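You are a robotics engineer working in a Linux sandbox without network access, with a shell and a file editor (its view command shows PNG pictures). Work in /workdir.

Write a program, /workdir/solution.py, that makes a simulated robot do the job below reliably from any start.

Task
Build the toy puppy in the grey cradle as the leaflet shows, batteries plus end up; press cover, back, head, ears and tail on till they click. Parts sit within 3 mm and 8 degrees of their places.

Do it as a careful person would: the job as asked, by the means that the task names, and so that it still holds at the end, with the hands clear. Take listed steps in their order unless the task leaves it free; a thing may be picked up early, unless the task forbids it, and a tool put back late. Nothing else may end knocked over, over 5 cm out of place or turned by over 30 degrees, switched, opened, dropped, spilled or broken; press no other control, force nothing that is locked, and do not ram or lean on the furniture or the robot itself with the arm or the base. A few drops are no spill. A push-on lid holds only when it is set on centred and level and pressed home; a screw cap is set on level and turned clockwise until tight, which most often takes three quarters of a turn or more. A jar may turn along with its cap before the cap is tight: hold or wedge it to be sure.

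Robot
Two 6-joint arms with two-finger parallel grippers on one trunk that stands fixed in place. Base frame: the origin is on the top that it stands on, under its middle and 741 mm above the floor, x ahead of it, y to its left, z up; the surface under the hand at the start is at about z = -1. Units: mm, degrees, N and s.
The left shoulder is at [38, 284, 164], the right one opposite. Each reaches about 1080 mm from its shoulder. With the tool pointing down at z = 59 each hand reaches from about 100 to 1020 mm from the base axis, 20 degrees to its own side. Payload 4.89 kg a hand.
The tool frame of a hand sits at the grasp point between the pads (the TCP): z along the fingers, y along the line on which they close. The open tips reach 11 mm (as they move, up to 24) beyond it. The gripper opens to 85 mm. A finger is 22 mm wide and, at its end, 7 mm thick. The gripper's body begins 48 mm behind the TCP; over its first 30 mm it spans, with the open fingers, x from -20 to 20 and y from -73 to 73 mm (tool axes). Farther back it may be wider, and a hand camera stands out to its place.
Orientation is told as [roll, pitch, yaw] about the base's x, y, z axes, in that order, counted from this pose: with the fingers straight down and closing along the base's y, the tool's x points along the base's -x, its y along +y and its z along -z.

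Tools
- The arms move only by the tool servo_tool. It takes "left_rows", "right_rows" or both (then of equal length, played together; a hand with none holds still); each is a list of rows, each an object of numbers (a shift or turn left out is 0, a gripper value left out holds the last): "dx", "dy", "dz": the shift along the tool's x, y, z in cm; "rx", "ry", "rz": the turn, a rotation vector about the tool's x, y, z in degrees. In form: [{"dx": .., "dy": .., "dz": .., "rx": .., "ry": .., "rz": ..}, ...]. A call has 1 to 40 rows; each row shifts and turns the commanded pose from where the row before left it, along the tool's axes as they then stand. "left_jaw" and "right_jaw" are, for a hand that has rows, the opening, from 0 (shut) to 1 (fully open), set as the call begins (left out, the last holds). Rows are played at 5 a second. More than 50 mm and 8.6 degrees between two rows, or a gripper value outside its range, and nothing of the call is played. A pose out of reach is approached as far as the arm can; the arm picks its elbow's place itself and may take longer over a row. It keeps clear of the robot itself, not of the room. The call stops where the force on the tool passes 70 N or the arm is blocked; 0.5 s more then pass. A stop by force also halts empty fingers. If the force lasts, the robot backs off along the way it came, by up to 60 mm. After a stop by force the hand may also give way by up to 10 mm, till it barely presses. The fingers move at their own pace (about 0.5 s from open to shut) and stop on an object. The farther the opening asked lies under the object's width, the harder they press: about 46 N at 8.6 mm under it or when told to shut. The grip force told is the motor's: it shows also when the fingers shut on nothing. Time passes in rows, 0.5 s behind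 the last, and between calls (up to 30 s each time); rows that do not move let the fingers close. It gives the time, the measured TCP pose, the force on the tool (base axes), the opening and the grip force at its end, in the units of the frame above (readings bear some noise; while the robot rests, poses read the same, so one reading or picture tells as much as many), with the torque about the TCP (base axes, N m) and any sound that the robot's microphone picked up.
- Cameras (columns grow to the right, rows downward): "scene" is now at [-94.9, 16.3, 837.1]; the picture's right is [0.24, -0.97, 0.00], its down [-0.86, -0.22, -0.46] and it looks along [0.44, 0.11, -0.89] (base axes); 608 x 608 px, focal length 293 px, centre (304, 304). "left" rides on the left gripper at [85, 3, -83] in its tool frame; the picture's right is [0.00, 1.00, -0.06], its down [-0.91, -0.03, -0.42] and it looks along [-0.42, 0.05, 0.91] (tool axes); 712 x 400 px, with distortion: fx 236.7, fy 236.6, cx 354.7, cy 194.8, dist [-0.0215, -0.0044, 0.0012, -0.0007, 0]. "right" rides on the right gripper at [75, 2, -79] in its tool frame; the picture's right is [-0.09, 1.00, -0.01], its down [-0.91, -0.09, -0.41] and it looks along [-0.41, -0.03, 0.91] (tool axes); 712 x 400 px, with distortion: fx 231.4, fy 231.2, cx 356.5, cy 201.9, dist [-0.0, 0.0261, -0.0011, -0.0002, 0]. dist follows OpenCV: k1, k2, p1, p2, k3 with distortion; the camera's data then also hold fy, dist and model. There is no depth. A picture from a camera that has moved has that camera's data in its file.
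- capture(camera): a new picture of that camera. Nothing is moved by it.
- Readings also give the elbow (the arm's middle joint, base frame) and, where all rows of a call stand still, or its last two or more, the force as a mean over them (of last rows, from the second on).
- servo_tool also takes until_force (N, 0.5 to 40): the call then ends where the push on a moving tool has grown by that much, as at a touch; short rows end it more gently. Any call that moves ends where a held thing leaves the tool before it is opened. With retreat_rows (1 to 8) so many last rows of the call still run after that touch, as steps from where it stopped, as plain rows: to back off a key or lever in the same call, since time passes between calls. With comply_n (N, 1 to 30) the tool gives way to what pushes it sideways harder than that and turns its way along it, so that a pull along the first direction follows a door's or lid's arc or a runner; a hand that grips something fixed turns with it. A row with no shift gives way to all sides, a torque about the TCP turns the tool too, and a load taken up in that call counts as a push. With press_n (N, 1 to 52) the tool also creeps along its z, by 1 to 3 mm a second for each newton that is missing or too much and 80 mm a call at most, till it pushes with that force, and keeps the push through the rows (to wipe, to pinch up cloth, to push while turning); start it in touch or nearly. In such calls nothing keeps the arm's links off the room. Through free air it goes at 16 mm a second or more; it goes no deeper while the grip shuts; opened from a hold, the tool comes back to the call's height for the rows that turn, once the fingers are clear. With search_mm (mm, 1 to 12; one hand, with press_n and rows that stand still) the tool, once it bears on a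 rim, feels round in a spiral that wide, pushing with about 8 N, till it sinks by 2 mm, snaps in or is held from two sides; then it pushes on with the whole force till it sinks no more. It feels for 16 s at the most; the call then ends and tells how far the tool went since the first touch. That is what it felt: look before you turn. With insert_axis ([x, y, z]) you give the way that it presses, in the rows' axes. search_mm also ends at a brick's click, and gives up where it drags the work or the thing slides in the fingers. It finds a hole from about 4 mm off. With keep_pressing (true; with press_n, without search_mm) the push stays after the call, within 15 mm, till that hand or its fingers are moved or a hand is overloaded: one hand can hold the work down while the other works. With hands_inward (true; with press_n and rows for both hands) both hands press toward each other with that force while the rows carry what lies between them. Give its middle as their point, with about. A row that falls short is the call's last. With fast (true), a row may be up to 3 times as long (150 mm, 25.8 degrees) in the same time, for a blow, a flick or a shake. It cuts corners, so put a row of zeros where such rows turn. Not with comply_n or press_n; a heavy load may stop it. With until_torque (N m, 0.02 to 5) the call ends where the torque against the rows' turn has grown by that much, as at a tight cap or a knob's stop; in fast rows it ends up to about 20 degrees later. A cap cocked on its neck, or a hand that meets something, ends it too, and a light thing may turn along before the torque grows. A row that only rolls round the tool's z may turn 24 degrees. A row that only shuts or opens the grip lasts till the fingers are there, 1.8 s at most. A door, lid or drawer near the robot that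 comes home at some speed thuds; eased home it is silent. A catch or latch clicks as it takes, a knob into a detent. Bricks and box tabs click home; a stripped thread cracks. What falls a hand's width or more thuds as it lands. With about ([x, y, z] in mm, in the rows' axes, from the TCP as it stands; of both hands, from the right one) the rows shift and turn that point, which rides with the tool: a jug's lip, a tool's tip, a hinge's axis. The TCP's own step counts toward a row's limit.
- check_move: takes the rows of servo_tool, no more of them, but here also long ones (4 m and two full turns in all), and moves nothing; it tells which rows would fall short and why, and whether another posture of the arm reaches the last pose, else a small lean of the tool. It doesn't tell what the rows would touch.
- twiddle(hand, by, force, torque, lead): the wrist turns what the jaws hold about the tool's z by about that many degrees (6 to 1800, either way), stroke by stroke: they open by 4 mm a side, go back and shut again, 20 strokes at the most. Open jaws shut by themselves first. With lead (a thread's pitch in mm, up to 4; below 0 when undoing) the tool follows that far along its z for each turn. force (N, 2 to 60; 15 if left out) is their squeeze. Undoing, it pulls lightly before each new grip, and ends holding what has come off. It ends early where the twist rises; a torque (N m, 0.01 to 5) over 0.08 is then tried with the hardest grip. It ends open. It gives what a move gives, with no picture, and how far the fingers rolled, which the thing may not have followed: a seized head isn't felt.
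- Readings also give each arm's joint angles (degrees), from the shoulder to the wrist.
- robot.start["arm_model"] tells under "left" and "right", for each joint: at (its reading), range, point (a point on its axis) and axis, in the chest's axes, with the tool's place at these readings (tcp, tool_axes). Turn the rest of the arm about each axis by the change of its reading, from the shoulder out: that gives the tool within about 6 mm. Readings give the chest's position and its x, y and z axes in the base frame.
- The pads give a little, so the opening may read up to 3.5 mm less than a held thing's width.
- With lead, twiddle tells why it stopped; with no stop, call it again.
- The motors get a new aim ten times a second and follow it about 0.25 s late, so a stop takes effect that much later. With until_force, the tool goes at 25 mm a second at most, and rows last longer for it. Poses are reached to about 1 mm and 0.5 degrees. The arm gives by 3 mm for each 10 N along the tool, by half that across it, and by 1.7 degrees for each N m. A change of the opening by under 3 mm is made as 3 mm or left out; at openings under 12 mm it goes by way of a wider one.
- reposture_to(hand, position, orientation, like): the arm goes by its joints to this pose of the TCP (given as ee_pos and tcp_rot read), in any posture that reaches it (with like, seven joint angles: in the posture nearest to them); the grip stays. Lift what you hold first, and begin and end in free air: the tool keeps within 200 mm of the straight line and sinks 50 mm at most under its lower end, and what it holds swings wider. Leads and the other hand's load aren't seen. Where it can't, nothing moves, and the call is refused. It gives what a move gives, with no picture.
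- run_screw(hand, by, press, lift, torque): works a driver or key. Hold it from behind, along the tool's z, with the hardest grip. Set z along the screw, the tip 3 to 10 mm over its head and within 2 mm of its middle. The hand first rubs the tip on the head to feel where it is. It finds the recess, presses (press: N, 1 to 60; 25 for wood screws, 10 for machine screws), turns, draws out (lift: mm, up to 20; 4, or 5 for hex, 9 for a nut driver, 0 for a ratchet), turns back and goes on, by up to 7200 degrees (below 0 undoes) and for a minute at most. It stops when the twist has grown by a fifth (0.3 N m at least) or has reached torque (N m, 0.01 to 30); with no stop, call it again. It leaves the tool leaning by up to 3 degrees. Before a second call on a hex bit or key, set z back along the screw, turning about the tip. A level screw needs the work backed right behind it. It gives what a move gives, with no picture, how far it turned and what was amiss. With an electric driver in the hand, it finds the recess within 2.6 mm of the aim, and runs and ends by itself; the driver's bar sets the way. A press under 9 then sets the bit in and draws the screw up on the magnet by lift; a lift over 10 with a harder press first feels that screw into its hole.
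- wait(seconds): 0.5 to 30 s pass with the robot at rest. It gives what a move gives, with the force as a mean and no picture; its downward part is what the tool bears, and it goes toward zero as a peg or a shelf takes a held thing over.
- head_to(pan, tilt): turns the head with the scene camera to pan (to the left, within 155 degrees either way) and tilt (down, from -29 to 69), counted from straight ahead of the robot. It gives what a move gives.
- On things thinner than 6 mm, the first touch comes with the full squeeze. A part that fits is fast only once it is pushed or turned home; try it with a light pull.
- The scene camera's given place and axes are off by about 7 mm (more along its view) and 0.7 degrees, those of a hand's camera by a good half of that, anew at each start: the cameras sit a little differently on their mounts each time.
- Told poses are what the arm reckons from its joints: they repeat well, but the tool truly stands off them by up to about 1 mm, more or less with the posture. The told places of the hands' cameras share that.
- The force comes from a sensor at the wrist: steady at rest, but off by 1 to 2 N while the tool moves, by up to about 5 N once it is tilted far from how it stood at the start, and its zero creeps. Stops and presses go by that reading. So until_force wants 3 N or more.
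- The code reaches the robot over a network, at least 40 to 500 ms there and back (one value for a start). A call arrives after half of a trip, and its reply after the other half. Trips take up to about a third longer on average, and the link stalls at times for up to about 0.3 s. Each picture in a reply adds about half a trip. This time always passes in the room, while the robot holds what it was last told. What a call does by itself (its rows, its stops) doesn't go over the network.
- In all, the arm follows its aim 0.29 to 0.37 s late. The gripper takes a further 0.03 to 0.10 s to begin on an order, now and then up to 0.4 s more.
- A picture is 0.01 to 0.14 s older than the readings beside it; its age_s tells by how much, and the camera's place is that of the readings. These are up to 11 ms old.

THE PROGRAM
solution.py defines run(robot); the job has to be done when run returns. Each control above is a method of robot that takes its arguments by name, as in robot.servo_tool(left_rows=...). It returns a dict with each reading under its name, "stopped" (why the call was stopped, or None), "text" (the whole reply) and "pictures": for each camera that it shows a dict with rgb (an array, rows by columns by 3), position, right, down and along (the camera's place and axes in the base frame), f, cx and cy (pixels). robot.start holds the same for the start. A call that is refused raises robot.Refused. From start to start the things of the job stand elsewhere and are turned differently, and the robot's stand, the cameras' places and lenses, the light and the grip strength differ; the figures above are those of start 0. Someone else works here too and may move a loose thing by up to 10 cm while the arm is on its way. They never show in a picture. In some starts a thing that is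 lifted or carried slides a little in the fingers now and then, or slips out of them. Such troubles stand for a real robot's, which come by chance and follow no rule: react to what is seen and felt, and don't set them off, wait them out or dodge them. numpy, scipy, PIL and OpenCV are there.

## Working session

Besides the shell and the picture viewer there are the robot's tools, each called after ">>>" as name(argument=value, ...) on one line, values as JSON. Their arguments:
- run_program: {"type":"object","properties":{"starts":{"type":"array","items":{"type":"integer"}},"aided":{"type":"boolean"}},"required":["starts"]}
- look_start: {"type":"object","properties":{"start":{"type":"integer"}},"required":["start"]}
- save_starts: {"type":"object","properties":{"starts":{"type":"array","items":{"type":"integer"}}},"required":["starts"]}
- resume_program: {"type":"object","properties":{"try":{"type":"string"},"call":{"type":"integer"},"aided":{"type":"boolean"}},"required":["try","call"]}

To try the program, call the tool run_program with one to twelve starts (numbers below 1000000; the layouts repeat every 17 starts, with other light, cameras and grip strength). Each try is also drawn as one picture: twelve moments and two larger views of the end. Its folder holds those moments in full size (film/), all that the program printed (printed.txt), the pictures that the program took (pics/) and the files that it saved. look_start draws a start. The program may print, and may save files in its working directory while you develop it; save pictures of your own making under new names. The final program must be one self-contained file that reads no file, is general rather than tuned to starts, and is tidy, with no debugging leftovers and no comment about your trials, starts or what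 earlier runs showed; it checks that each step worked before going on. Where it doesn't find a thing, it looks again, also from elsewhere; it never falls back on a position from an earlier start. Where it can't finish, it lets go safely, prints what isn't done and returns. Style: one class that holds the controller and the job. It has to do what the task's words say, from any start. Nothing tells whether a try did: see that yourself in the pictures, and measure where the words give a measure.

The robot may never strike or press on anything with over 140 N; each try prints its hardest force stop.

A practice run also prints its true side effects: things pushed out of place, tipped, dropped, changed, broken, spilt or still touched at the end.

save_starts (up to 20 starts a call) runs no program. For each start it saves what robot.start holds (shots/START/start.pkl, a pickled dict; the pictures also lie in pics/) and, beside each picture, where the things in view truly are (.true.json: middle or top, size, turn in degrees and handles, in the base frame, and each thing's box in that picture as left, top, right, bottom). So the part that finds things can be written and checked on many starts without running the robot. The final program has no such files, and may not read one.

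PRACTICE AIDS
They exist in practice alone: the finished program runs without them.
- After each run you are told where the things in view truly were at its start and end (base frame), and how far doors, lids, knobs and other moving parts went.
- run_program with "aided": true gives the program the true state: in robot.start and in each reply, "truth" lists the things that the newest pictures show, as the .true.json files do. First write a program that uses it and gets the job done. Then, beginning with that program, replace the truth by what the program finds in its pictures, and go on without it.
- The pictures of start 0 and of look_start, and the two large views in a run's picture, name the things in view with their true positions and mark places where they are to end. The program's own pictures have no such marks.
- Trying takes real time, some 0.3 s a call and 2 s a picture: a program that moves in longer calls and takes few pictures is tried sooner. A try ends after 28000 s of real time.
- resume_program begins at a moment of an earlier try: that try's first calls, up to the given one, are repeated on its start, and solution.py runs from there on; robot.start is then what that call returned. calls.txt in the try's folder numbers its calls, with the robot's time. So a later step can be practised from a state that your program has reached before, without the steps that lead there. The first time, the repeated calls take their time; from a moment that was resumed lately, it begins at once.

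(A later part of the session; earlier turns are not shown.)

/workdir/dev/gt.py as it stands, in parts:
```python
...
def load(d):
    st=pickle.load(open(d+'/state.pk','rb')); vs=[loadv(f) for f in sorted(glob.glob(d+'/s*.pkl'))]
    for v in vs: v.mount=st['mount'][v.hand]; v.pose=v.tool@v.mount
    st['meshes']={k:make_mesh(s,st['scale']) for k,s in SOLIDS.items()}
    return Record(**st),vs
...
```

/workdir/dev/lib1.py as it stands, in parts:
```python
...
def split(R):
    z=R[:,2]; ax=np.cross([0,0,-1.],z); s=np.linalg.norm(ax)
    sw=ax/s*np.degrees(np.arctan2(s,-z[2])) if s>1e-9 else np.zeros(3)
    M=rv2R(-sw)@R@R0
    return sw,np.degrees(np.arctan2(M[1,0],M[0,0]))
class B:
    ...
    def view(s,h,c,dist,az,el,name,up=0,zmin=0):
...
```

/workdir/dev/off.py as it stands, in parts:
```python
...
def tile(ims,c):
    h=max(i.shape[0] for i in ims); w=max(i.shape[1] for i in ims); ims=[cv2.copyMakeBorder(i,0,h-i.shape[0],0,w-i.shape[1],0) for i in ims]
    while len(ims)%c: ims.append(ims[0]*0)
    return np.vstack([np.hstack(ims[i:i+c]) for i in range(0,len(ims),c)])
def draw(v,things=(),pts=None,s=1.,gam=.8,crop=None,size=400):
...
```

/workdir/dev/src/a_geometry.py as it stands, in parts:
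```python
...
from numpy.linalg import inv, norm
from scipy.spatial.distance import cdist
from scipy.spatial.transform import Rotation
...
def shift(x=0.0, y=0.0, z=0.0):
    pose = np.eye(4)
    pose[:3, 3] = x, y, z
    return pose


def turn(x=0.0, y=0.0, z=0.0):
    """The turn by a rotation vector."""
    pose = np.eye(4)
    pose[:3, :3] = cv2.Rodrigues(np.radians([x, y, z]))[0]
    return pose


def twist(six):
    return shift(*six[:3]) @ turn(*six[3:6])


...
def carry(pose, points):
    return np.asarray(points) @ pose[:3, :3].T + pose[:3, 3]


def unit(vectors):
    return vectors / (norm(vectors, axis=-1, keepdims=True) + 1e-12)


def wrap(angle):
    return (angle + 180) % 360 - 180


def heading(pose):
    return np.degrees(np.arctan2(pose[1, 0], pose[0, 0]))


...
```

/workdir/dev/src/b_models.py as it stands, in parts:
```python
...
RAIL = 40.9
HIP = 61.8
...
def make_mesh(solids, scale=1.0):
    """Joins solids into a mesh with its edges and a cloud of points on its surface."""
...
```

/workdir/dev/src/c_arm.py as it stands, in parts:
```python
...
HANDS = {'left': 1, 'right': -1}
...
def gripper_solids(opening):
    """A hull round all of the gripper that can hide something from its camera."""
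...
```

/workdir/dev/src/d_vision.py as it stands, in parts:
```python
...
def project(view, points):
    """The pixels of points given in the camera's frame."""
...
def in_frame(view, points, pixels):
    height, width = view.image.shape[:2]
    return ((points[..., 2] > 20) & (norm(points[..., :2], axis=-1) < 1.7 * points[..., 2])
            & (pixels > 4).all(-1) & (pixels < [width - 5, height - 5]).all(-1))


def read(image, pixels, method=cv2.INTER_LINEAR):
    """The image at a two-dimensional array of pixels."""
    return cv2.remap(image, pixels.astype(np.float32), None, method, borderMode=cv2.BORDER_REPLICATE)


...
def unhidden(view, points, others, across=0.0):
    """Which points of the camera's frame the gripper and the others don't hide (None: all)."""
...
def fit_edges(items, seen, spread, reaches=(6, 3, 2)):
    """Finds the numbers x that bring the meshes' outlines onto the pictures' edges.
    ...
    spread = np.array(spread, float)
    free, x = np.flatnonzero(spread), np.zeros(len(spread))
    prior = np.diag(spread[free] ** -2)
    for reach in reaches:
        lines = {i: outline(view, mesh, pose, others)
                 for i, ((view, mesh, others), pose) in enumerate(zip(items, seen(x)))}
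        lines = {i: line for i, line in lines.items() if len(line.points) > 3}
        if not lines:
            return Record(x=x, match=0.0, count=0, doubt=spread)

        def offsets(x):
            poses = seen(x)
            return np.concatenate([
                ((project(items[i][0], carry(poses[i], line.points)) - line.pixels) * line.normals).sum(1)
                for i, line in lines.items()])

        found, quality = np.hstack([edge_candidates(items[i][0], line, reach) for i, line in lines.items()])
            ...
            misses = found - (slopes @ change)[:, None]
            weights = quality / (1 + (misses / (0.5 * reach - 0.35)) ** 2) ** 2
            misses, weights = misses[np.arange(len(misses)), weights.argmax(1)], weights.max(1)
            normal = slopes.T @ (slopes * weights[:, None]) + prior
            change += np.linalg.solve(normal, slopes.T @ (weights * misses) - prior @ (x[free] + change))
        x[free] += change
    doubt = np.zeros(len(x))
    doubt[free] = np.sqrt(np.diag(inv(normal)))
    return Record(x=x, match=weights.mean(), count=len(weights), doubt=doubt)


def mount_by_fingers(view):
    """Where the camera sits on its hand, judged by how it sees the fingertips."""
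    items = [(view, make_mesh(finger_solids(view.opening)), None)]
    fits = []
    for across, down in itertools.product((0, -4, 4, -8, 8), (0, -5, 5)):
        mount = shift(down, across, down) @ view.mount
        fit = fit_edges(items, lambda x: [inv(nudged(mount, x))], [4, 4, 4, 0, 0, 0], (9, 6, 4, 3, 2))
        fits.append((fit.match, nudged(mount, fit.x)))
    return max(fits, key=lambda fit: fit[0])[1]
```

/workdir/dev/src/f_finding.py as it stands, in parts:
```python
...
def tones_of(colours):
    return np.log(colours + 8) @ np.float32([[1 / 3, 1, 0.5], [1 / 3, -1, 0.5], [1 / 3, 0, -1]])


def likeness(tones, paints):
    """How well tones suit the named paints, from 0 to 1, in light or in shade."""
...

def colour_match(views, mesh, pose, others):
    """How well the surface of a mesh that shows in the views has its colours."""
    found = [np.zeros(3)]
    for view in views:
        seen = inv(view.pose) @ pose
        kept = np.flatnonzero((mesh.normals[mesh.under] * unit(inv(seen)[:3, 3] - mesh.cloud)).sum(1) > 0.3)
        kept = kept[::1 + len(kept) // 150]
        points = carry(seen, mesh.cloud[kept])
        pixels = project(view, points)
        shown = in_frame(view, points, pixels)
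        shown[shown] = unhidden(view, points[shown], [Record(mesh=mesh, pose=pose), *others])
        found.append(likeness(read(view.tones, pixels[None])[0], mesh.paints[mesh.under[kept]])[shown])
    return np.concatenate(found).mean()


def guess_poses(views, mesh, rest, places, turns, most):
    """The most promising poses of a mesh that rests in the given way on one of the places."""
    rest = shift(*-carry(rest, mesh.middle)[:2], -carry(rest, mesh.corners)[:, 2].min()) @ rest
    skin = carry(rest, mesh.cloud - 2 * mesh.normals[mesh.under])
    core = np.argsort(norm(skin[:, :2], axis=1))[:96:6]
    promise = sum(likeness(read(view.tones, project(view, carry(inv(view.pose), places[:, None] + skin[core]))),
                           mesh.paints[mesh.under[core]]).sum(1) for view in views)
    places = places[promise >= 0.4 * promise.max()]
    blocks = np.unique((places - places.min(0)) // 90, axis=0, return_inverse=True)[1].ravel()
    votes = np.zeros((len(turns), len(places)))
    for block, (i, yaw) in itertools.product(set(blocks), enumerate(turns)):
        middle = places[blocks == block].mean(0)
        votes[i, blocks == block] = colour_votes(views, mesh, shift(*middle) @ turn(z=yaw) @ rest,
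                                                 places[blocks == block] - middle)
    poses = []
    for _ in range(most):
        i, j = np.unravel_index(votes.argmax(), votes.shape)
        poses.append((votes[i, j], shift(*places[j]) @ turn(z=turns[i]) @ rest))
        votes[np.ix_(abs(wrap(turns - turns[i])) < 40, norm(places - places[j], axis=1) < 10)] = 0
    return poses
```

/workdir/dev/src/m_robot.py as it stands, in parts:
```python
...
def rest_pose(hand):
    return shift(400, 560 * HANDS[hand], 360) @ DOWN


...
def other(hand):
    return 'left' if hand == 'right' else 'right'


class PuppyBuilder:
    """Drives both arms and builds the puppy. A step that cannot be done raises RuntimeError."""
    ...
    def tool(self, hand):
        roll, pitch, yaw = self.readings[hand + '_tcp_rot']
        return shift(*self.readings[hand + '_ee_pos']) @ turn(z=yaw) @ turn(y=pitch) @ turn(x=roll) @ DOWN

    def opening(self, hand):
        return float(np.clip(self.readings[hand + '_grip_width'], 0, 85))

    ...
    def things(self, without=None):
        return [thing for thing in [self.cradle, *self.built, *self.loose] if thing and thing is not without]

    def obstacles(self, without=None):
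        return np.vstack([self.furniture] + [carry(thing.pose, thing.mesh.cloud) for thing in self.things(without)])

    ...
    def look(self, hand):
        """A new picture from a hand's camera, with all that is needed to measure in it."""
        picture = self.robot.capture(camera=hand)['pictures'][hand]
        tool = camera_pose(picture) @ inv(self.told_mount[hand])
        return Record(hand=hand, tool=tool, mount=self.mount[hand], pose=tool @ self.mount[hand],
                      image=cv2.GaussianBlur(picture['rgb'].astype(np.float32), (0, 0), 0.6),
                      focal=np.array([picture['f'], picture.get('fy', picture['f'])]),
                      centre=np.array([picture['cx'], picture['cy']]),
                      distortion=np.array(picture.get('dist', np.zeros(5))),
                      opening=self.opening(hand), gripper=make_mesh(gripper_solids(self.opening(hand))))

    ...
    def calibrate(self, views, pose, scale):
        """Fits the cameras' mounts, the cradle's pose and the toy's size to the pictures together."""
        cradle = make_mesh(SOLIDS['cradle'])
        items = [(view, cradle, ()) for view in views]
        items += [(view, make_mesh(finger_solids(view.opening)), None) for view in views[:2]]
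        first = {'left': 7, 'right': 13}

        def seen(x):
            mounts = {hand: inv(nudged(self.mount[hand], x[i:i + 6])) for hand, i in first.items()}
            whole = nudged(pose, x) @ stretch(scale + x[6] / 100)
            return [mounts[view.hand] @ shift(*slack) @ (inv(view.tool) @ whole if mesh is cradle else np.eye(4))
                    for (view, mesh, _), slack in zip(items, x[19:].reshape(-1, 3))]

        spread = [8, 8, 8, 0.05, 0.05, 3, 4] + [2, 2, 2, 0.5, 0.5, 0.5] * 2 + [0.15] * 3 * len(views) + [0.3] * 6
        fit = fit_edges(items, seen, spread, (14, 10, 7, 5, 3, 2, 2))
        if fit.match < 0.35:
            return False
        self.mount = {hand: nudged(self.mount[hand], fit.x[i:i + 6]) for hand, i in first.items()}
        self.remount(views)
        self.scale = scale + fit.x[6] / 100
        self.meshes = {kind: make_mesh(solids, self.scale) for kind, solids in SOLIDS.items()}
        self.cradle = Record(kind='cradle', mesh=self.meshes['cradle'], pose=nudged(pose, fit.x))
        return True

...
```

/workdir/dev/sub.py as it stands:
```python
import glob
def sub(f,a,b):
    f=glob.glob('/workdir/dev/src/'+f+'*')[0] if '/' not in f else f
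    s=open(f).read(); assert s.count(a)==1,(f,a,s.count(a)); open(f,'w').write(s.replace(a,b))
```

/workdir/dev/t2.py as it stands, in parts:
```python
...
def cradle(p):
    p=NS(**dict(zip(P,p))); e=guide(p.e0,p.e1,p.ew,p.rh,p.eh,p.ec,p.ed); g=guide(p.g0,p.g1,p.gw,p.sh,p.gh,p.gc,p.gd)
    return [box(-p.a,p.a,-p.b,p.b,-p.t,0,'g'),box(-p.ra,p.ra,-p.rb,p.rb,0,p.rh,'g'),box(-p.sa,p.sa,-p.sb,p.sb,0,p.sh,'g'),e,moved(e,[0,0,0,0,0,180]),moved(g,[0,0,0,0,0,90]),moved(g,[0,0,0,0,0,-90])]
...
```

```bash
cd /workdir && python3 - <<'E'
exec(open('/workdir/dev/sub.py').read())
sub('d_','''            return Record(x=x, match=0.0, count=0, doubt=spread)''','''            return Record(x=x, weights=np.zeros(1), items=np.zeros(1), doubt=spread)''')
sub('d_','''    return Record(x=x, match=weights.mean(), count=len(weights), doubt=doubt)''','''    return Record(x=x, weights=weights, doubt=doubt,
                  items=np.repeat(list(lines), [len(line.points) for line in lines.values()]))''')
sub('d_','fits.append((fit.match,','fits.append((fit.weights.mean(),')
sub('e_','fit.match','fit.weights.mean()')
sub('m_','fit.match','fit.weights.mean()')
sub('m_','''        return Record(hand=hand, tool=tool, mount=self.mount[hand], pose=tool @ self.mount[hand],
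                      image=cv2.GaussianBlur(picture['rgb'].astype(np.float32), (0, 0), 0.6),
''','''        image = cv2.GaussianBlur(picture['rgb'].astype(np.float32), (0, 0), 0.6)
        return Record(hand=hand, tool=tool, mount=self.mount[hand], pose=tool @ self.mount[hand],
                      image=image, tones=tones_of(image),
''')
sub('/workdir/dev/dbg.py','r.match','r.weights.mean()')
sub('/workdir/dev/gt.py','f.match','f.weights.mean()')
E
cat > dev/src/g_parts.py <<'E'
# ---------------------------------------------------------------- the kit and its leaflet

def grips(xs, y, zs, yaws, width, penalty=0.0):
    """Places for the fingertips on a part; the earlier in xs and zs, the better."""
    return [Record(point=np.array([x, y, z]), yaw=yaw, width=width, penalty=penalty + 1.5 * i + j)
            for (i, x), (j, z), yaw in itertools.product(enumerate(xs), enumerate(zs), yaws)]


def kind(yaw_step, period, entry, clicks, holds):
    """period: the turn after which it looks the same; entry: how far above its seat it meets it."""
    return Record(turns=np.arange(0, period, yaw_step), period=period, entry=entry, clicks=clicks, grips=holds)


ACROSS, ALONG, AROUND = (0, 180), (90, -90), range(0, 360, 15)
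KINDS = {
    'belly': kind(6, 360, 14, False, grips((-5, -28, 28), 0, (21.5, 17, 24), ACROSS, 58)),
    'gearbox': kind(8, 360, 38.5, False, grips((0,), 2.2, (50, 56), ACROSS, 39.9)),
    'battery': kind(15, 15, 34.7, False, grips((0,), 0, (41.5, 44), AROUND, 14.2)),
    'cover': kind(15, 180, 16, True, grips((0,), 0, (8, 12), ACROSS, 40) + grips((0,), 0, (8, 12), ALONG, 23)),
    'left leg': kind(15, 360, 23.5, False, grips((0,), 6, (HIP + 1, HIP - 1), ALONG, 30)),
    'right leg': kind(15, 360, 23.5, False, grips((0,), -6, (HIP + 1, HIP - 1), ALONG, 30)),
    'back': kind(6, 360, 7, True, grips((0, -20, 20), 0, (32, 38), ACROSS, 58)),
    'tail': kind(15, 360, 8, True, grips((0,), 0, (8, 11), ACROSS, 18.4)),
    'collar': kind(15, 15, 22, False, grips((0,), 0, (6.5, 8.5), AROUND, 34)),
    'head': kind(15, 360, 12, True, grips((0,), 0, (18, 23), ACROSS, 54)),
    'ear': kind(20, 180, 7, True, grips((0,), 0, (8, 11), ALONG, 13))}

LEAFLET = [  # the part, what it goes on, and where on that
    ('belly', 'cradle', (0, 0, RAIL)), ('gearbox', 'belly', (19.25, 0, 3)),
    ('battery', 'belly', (-63, 8.6, 3)), ('battery', 'belly', (-63, -8.6, 3)),
    ('cover', 'belly', (-63, 0, 37.7)),
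    ('left leg', 'belly', (52, 35.6, -40.3)), ('left leg', 'belly', (-52, 35.6, -40.3)),
    ('right leg', 'belly', (52, -35.6, -40.3)), ('right leg', 'belly', (-52, -35.6, -40.3)),
    ('back', 'belly', (0, 0, 30)), ('tail', 'back', (-60, 0, 62)), ('collar', 'back', (55, 0, 62)),
    ('head', 'back', (55, 0, 72)), ('ear', 'head', (-3, 13, 44.9)), ('ear', 'head', (-3, -13, 44.9))]


E
grep -n -i -E "gear" runs/00[4-9]*/log.txt runs/00[4-9]*/printed.txt 2>/dev/null | cut -c1-200 | head -20; sed -n 1,80p dev/x1.py | cut -c1-200
```

```text
import pickle
def looking(point, distance, azimuth, elevation, low=5):
    """The tool pose whose camera sees the point so far under its picture's middle."""
    tool = turn(z=azimuth) @ turn(y=elevation - 65 - low) @ DOWN
    eye = shift(*point) @ turn(z=azimuth) @ turn(y=elevation) @ shift(-distance)
    return shift(*eye[:3, 3]) @ tool @ shift(-80, 0, 81)
class X:
    def __init__(s,robot):
        s.robot=robot; s.now=robot.start; s.aim={h:s.tool(h) for h in HANDS}; s.n=0
    def tool(s,h):
        r,p,y=s.now[h+'_tcp_rot']; return shift(*s.now[h+'_ee_pos'])@turn(z=y)@turn(y=p)@turn(x=r)@DOWN
    def go(s,h,T,jaw=None):
        assert posture(h,T),T
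        rows=rows_along(s.aim[h],leg_of_path(h,s.aim[h],T,45))+[{'dx':0}]
        kw={} if jaw is None else {h+'_jaw':jaw/85}
        for i in range(0,len(rows),40): s.now=s.robot.servo_tool(**{h+'_rows':rows[i:i+40]},**kw)
        s.aim[h]=s.tool(h); e=norm((s.aim[h]-T)[:3,3])
        if e>3 or s.now['stopped']: print('short',h,T[:3,3],e,s.now['stopped'])
    def shot(s,h,name):
        r=s.robot.capture(camera=h); p=dict(r['pictures'][h],truth=r.get('truth'),cam=h,tools={a:s.tool(a) for a in HANDS},jaws={a:s.now[a+'_grip_width'] for a in HANDS})
        pickle.dump(p,open('s%03d_%s.pkl'%(s.n,name),'wb')); s.n+=1; return p
def run(robot):
    x=X(robot)
    for h in sorted(HANDS,key=lambda h:-HANDS[h]*x.aim[h][1,3]):
        x.go(h,shift(z=max(0,350-x.aim[h][2,3]))@x.aim[h],70); x.go(h,looking((320,250*HANDS[h],0),440,0,80))
    for h in ('left','right','scene'): x.shot(h,'over')
```

```bash
cd /workdir && cat > dev/src/n_seeing.py <<'E'
    # ---- finding and measuring parts

    def screens(self, view, thing):
        """What may hide a thing in a view."""
        sight = np.linspace(carry(thing.pose, thing.mesh.middle), view.pose[:3, 3], 12)
        near = [screen for screen in self.things(thing) + ([self.held.part] if self.held else [])
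                if screen is not thing and norm(sight - carry(screen.pose, screen.mesh.middle), axis=1).min()
                < norm(thing.mesh.half) + norm(screen.mesh.half)]
        hand = other(view.hand)
        if self.held and self.held.hand == hand:
            near.append(Record(mesh=make_mesh(gripper_solids(self.opening(hand))), pose=self.tool(hand)))
        return near

    def measure(self, views, part, spread, pivot=None, anchors=(), reaches=(6, 4, 3, 2)):
        """Fits a part to the views, moving it about the pivot; the anchors tie the views to the world.

        Gives its pose, how well edges and colours match, and the slack: how the world is displaced
        as the first view's arm reckons.
        """
        centre = shift(*carry(part.pose, part.mesh.middle))
        pivot = centre if pivot is None else pivot
        pairs = list(itertools.product([part, *anchors], range(len(views))))

        def unpack(x):
            slacks = [centre @ twist(six) @ inv(centre) for six in x[6:].reshape(-1, 6)]
            pose = pivot @ twist(x) @ inv(pivot) @ part.pose
            return pose, slacks, inv(slacks[0]) @ pose if self.held and self.held.part is part else pose

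        def seen(x):
            _, slacks, pose = unpack(x)
            return [inv(views[i].pose) @ slacks[i] @ (pose if thing is part else thing.pose) for thing, i in pairs]

        items = [(views[i], thing.mesh, self.screens(views[i], thing)) for thing, i in pairs]
        loose = [0.6, 0.6, 0.6, 0.1, 0.1, 0.1] if anchors else [0] * 6
        fit = fit_edges(items, seen, [*spread, *loose * len(views)], reaches)
        pose, slacks, _ = unpack(fit.x)
        own = fit.weights[fit.items < len(views)]
        colours = np.concatenate([surface_likeness(*item, at) for item, at in zip(items[:len(views)], seen(fit.x))])
        return Record(pose=pose, slack=slacks[0], x=fit.x[:6], doubt=fit.doubt[:6],
                      edges=own.sum() / (len(own) + 5), colours=colours.sum() / (len(colours) + 2))

    def floor(self, points):
        """The height of the tray or table under the points."""
        inside = [(abs(carry(inv(tray.pose), points)[..., :2]) < tray.half).all(-1) for tray in self.trays]
        return self.table + 4 * np.any(inside, 0)

    def free_places(self, centre, reach, step, margin):
        """Points of the trays and table round a centre that have no known thing within the margin."""
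        steps = np.arange(-reach, reach + 1, step)
        places = np.stack(np.meshgrid(steps, steps, [0.0]), -1).reshape(-1, 3)
        places = carry(centre, places)
        places[:, 2] = self.floor(places)
        return places[KDTree(self.obstacles()[:, :2]).query(places[:, :2])[0] > margin]

    def candidates(self, views, name, centre, reach, most=5):
        """Fitted guesses at where a part of that name stands."""
        mesh, found = self.meshes[name], []
        places = self.free_places(centre, reach, 4.5 if mesh.half[0] > 30 else 3, 4)
        for _, pose in guess_poses(views, mesh, np.eye(4), places, KINDS[name].turns, most):
            part = Record(kind=name, mesh=mesh, pose=pose)
            part.fit = self.measure(views, part, [3, 3, 0.3, 0, 0, 6 * (len(KINDS[name].turns) > 1)])
            part.pose = part.fit.pose
            found.append(part)
        return found

    def find(self, views, wanted, centre, reach):
        """Adds those of the wanted parts that show in the views to the known ones."""
        wanted = sorted(wanted, key=lambda name: (name == 'cover', -norm(self.meshes[name].half).round()))
        for _, alike in itertools.groupby(wanted, lambda name: name.split()[-1]):
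            alike = list(alike)
            found = [part for name in set(alike) for part in self.candidates(views, name, centre, reach, 3 + len(alike))]
            for part in sorted(found, key=lambda part: -part.fit.edges * part.fit.colours ** 0.5):
                if part.kind in alike and part.fit.edges > 0.2 and part.fit.colours > 0.3 and not self.clashes(part):
                    alike.remove(part.kind)
                    self.loose.append(part)

    def clashes(self, part):
        """Whether a part would lie inside a known thing."""
        gaps = KDTree(self.obstacles(part)).query(carry(part.pose, part.mesh.cloud))[0]
        return np.mean(gaps < 4) > 0.2


E
python3 - <<'E'
exec(open('/workdir/dev/sub.py').read())
s=open('/workdir/dev/src/f_finding.py').read()
a=s.index('def colour_match'); b=s.index('def guess_poses')
s=s[:a]+'''def surface_likeness(view, mesh, others, seen):
    """How well each point that shows of a mesh's surface has its colour."""
    kept = np.flatnonzero((mesh.normals[mesh.under] * unit(inv(seen)[:3, 3] - mesh.cloud)).sum(1) > 0.3)
    kept = kept[::1 + len(kept) // 300]
    points = carry(seen, mesh.cloud[kept])
    pixels = project(view, points)
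    shown = in_frame(view, points, pixels)
    shown[shown] = unhidden(view, points[shown], [Record(mesh=mesh, pose=view.pose @ seen), *others])
    return likeness(read(view.tones, pixels[None])[0], mesh.paints[mesh.under[kept]])[shown]


'''+s[b:]
open('/workdir/dev/src/f_finding.py','w').write(s)
sub('a_','from scipy.spatial.distance','from scipy.spatial import KDTree\nfrom scipy.spatial.distance')
s=open('/workdir/dev/src/m_robot.py').read().rstrip('\n')+'\n\n'; open('/workdir/dev/src/m_robot.py','w').write(s)
E
cat >> dev/gt.py <<'E'
def builder(st):
    b=PuppyBuilder.__new__(PuppyBuilder); b.__dict__.update(st.__dict__); b.table=b.cradle.pose[2,3]-7; b.loose=[]; b.built=[]; b.held=None; b.stowed=None
    b.aim={h:rest_pose(h) for h in HANDS}; return b
E
cat > dev/t4.py <<'E'
exec(open('dev/gt.py').read())
BODY=('belly','gearbox','back','head')
for d in sys.argv[1:]:
    st,vs=load(d); gt=pickle.load(open(d+'/gt.pk','rb')); t0=time.time(); b=builder(st); rec=[]
    def ok(p):
        per=KINDS[p.kind].period
        return any(g[0]==p.kind and norm((p.pose-g[1])[:3,3])<2 and (per<20 or abs((heading(p.pose)-heading(g[1])+per/2)%per-per/2)<5) for g in gt)
    def cand(*a):
        r=PuppyBuilder.candidates(b,*a)
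        for p in r: rec.append((d,p.kind,ok(p),min(norm((carry(p.pose,p.mesh.middle)-carry(g[1],p.mesh.middle))) for g in gt if g[0][-3:]==p.kind[-3:])<p.mesh.half[0] or b.clashes(p),p.fit.edges,p.fit.colours))
        return r
    b.candidates=cand
    for i in (0,1):
        w=[g[0] for g in gt if (g[1][1,3]>st.cradle.pose[1,3])==(i==0)]
        b.find(vs[-8:][4*i:4*i+4],w,st.trays[i].pose,st.trays[i].half.max())
    print(d,len(b.loose),[p.kind for p in b.loose if not ok(p)],round(time.time()-t0),flush=True)
    pickle.dump(rec,open(d+'/rec.pk','wb'))
E
cat > dev/t5.py <<'E'
exec(open('dev/off.py').read())
R=[r for f in glob.glob('runs/*/rec.pk') for r in pickle.load(open(f,'rb'))]
for k in KINDS:
    T=np.array([r[4:] for r in R if r[1]==k and r[2]]); F=np.array([r[4:] for r in R if r[1]==k and not r[2] and not r[3]]+[(0,0)]); N=np.array([r[4:] for r in R if r[1]==k and not r[2] and r[3]]+[(0,0)])
    print(k.ljust(10),'true min',T.min(0),'med',np.median(T,0),'false top',F[np.argsort(-F[:,0]*F[:,1]**.5)[:3]].round(2).tolist(),'near',N.max(0))
E
ls -d runs/01[12]_start* | OMP_NUM_THREADS=1 xargs -P2 -n7 python3 dev/t4.py; python3 dev/t5.py
```

```text
runs/011_start16 15 [] 15
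runs/012_start4 15 [] 17
runs/012_start0 15 [] 13
runs/012_start5 15 [] 16
runs/012_start1 15 ['ear'] 19
runs/012_start6 15 [] 18
runs/012_start10 15 ['ear'] 15
runs/012_start7 15 [] 16
runs/012_start11 15 [] 11
runs/012_start8 15 [] 15
runs/012_start2 14 ['ear'] 16
runs/012_start9 15 ['ear'] 17
runs/012_start3 15 [] 14
belly      true min [0.34 0.41] med [0.53 0.66] false top [[0, 0]] near [0.52 0.8 ]
gearbox    true min [0.32 0.44] med [0.4 0.8] false top [[0, 0]] near [0.28 0.85]
battery    true min [0.34 0.47] med [0.47 0.58] false top [[0.24, 0.56], [0.2, 0.37], [0.19, 0.38]] near [0.22 0.54]
cover      true min [0.46 0.35] med [0.59 0.68] false top [[0.32, 0.62], [0.31, 0.64], [0.28, 0.7]] near [0.42 0.84]
left leg   true min [0.33 0.56] med [0.45 0.91] false top [[0, 0]] near [0.5  0.94]
right leg  true min [0.38 0.52] med [0.46 0.86] false top [[0, 0]] near [0.49 0.92]
back       true min [0.49 0.47] med [0.62 0.78] false top [[0, 0]] near [0.54 0.95]
tail       true min [0.52 0.58] med [0.62 0.83] false top [[0.26, 0.61], [0.27, 0.55], [0.25, 0.58]] near [0.62 0.92]
collar     true min [0.41 0.44] med [0.53 0.71] false top [[0, 0]] near [0.25 0.7 ]
head       true min [0.42 0.45] med [0.54 0.83] false top [[0, 0]] near [0.42 0.85]
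ear        true min [0.46 0.5 ] med [0.57 0.78] false top [[0, 0]] near [0.69 0.91]
```

```bash
cd /workdir && python3 - <<'E'
exec(open('/workdir/dev/sub.py').read())
sub('f_','''    for _ in range(most):
        i, j = np.unravel_index(votes.argmax(), votes.shape)
        poses.append((votes[i, j], shift(*places[j]) @ turn(z=turns[i]) @ rest))
        votes[np.ix_(abs(wrap(turns - turns[i])) < 40, norm(places - places[j], axis=1) < 10)] = 0
    return poses''','''    for _ in range(most):
        near = norm(places - places[votes.max(0).argmax()], axis=1) < 6 + mesh.half[0] / 2
        local, votes = votes * near, votes * ~near
        least = 0.7 * local.max()
        for _ in range(3):
            i, j = np.unravel_index(local.argmax(), local.shape)
            if local[i, j] > least:
                poses.append(shift(*places[j]) @ turn(z=turns[i]) @ rest)
            local[abs(wrap(turns - turns[i])) < 50] = 0
    return poses''')
sub('n_','3 + len(alike))','2 + len(alike))')
sub('n_','reach, most=5)','reach, most)')
E
ls -d runs/01[12]_start* | OMP_NUM_THREADS=1 xargs -P2 -n7 python3 dev/t4.py; python3 dev/t5.py
```

```text
belly      true min [0.34 0.41] med [0.53 0.66] false top [[0, 0]] near [0.52 0.8 ]
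gearbox    true min [0.32 0.44] med [0.4 0.8] false top [[0, 0]] near [0.28 0.85]
battery    true min [0.34 0.47] med [0.47 0.58] false top [[0.24, 0.56], [0.2, 0.37], [0.19, 0.38]] near [0.22 0.54]
cover      true min [0.46 0.35] med [0.59 0.68] false top [[0.32, 0.62], [0.31, 0.64], [0.28, 0.7]] near [0.42 0.84]
left leg   true min [0.33 0.56] med [0.45 0.91] false top [[0, 0]] near [0.5  0.94]
right leg  true min [0.38 0.52] med [0.46 0.86] false top [[0, 0]] near [0.49 0.92]
back       true min [0.49 0.47] med [0.62 0.78] false top [[0, 0]] near [0.54 0.95]
tail       true min [0.52 0.58] med [0.62 0.83] false top [[0.26, 0.61], [0.27, 0.55], [0.25, 0.58]] near [0.62 0.92]
collar     true min [0.41 0.44] med [0.53 0.71] false top [[0, 0]] near [0.25 0.7 ]
head       true min [0.42 0.45] med [0.54 0.83] false top [[0, 0]] near [0.42 0.85]
ear        true min [0.46 0.5 ] med [0.57 0.78] false top [[0, 0]] near [0.69 0.91]Traceback (most recent call last):
  File "/workdir/dev/t4.py", line 15, in <module>
    b.find(vs[-8:][4*i:4*i+4],w,st.trays[i].pose,st.trays[i].half.max())
    ~~~~~~^^^^^^^^^^^^^^^^^^^^^^^^^^^^^^^^^^^^^^^^^^^^^^^^^^^^^^^^^^^^^^
  File "src", line 1100, in find
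  File "/workdir/dev/t4.py", line 9, in cand
    r=PuppyBuilder.candidates(b,*a)
  File "src", line 1088, in candidates
ValueError: too many values to unpack (expected 2)
Traceback (most recent call last):
  File "/workdir/dev/t4.py", line 15, in <module>
    b.find(vs[-8:][4*i:4*i+4],w,st.trays[i].pose,st.trays[i].half.max())
    ~~~~~~^^^^^^^^^^^^^^^^^^^^^^^^^^^^^^^^^^^^^^^^^^^^^^^^^^^^^^^^^^^^^^
  File "src", line 1100, in find
  File "/workdir/dev/t4.py", line 9, in cand
    r=PuppyBuilder.candidates(b,*a)
  File "src", line 1088, in candidates
ValueError: too many values to unpack (expected 2)
```

```bash
cd /workdir && sed -i 's/for _, pose in guess_poses/for pose in guess_poses/' dev/src/n_seeing.py; ls -d runs/01[12]_start* | OMP_NUM_THREADS=1 xargs -P2 -n7 python3 dev/t4.py
```

```text
runs/011_start16 15 [] 18
runs/012_start4 15 [] 20
runs/012_start0 15 [] 16
runs/012_start5 15 [] 18
runs/012_start1 15 ['ear'] 19
runs/012_start6 15 [] 18
runs/012_start10 15 ['ear'] 17
runs/012_start7 15 [] 19
runs/012_start11 15 [] 15
runs/012_start8 15 [] 17
runs/012_start2 14 ['ear'] 17
runs/012_start9 15 ['ear'] 18
runs/012_start3 15 [] 15
```

```bash
cd /workdir && cat > /tmp/v.py <<'E'
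exec(open('dev/gt.py').read())
ims=[]
for n in (1,10,2,9):
    d='runs/012_start%d'%n
    st,vs=load(d); gt=pickle.load(open(d+'/gt.pk','rb')); b=builder(st)
    b.loose=[Record(kind=k,pose=P,mesh=st.meshes[k]) for k,P,*_ in gt if k!='ear']
    E=[g[1] for g in gt if g[0]=='ear']; i=int(E[0][1,3]<st.cradle.pose[1,3]); V=vs[-8:][4*i:4*i+4]
    print([(e[:2,3].round().tolist(),round(heading(e))) for e in E])
    C=b.candidates(V,'ear',st.trays[i].pose,st.trays[i].half.max(),4)
    print([(p.pose[:2,3].round().tolist(),round(heading(p.pose)),round(float(p.fit.edges),2),round(float(p.fit.colours),2)) for p in C])
    ims.append(draw(V[1],pts=np.array([p.pose[:3,3] for p in C]),crop=(st.trays[i].pose[:3,3],180),size=330))
cv2.imwrite('/tmp/o.png',tile(ims,4))
E
python3 /tmp/v.py
```

```text
[([302.0, -392.0], 79), ([372.0, -342.0], 33)]
[([372.0, -342.0], 34, 0.54, 0.83), ([372.0, -342.0], 167, 0.24, 0.76), ([372.0, -342.0], 98, 0.25, 0.74), ([302.0, -392.0], 74, 0.51, 0.74), ([302.0, -391.0], 112, 0.36, 0.72), ([302.0, -391.0], 4, 0.22, 0.67), ([365.0, -335.0], 62, 0.17, 0.49), ([371.0, -331.0], 163, 0.18, 0.51), ([370.0, -331.0], -1, 0.19, 0.47), ([376.0, -332.0], 139, 0.12, 0.47), ([372.0, -335.0], 40, 0.12, 0.61)]
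[([210.0, -428.0], 9), ([254.0, -457.0], 6)]
[([254.0, -457.0], 4, 0.47, 0.5), ([254.0, -457.0], 175, 0.42, 0.51), ([255.0, -457.0], 51, 0.28, 0.47), ([210.0, -428.0], 15, 0.43, 0.49), ([210.0, -428.0], 175, 0.36, 0.5), ([211.0, -428.0], 80, 0.26, 0.46), ([395.0, -296.0], 141, 0.16, 0.12), ([393.0, -303.0], 0, 0.16, 0.14), ([396.0, -298.0], 79, 0.11, 0.11), ([208.0, -356.0], 101, 0.13, 0.11), ([208.0, -357.0], 159, 0.12, 0.15)]
[([250.0, -350.0], 20), ([286.0, -347.0], -91)]
[([251.0, -350.0], 32, 0.48, 0.32), ([250.0, -350.0], 171, 0.32, 0.29), ([251.0, -349.0], 99, 0.31, 0.28), ([286.0, -347.0], 48, 0.29, 0.3), ([286.0, -347.0], 104, 0.43, 0.27), ([250.0, -350.0], 141, 0.25, 0.29), ([250.0, -350.0], 11, 0.49, 0.31), ([251.0, -350.0], 50, 0.36, 0.31), ([368.0, -358.0], 60, 0.08, 0.36), ([364.0, -360.0], 120, 0.07, 0.24), ([375.0, -353.0], 0, 0.1, 0.38)]
[([214.0, -284.0], -165), ([312.0, -260.0], 7)]
[([312.0, -260.0], 12, 0.63, 0.9), ([312.0, -260.0], 176, 0.53, 0.87), ([312.0, -260.0], 78, 0.28, 0.79), ([214.0, -284.0], 29, 0.47, 0.79), ([214.0, -284.0], 173, 0.42, 0.77), ([214.0, -284.0], 98, 0.28, 0.71), ([312.0, -260.0], 23, 0.48, 0.87), ([312.0, -260.0], 100, 0.26, 0.77), ([312.0, -260.0], 175, 0.53, 0.87), ([310.0, -255.0], 21, 0.19, 0.74), ([314.0, -252.0], 159, 0.14, 0.49), ([307.0, -246.0], 102, 0.1, 0.2)]
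```

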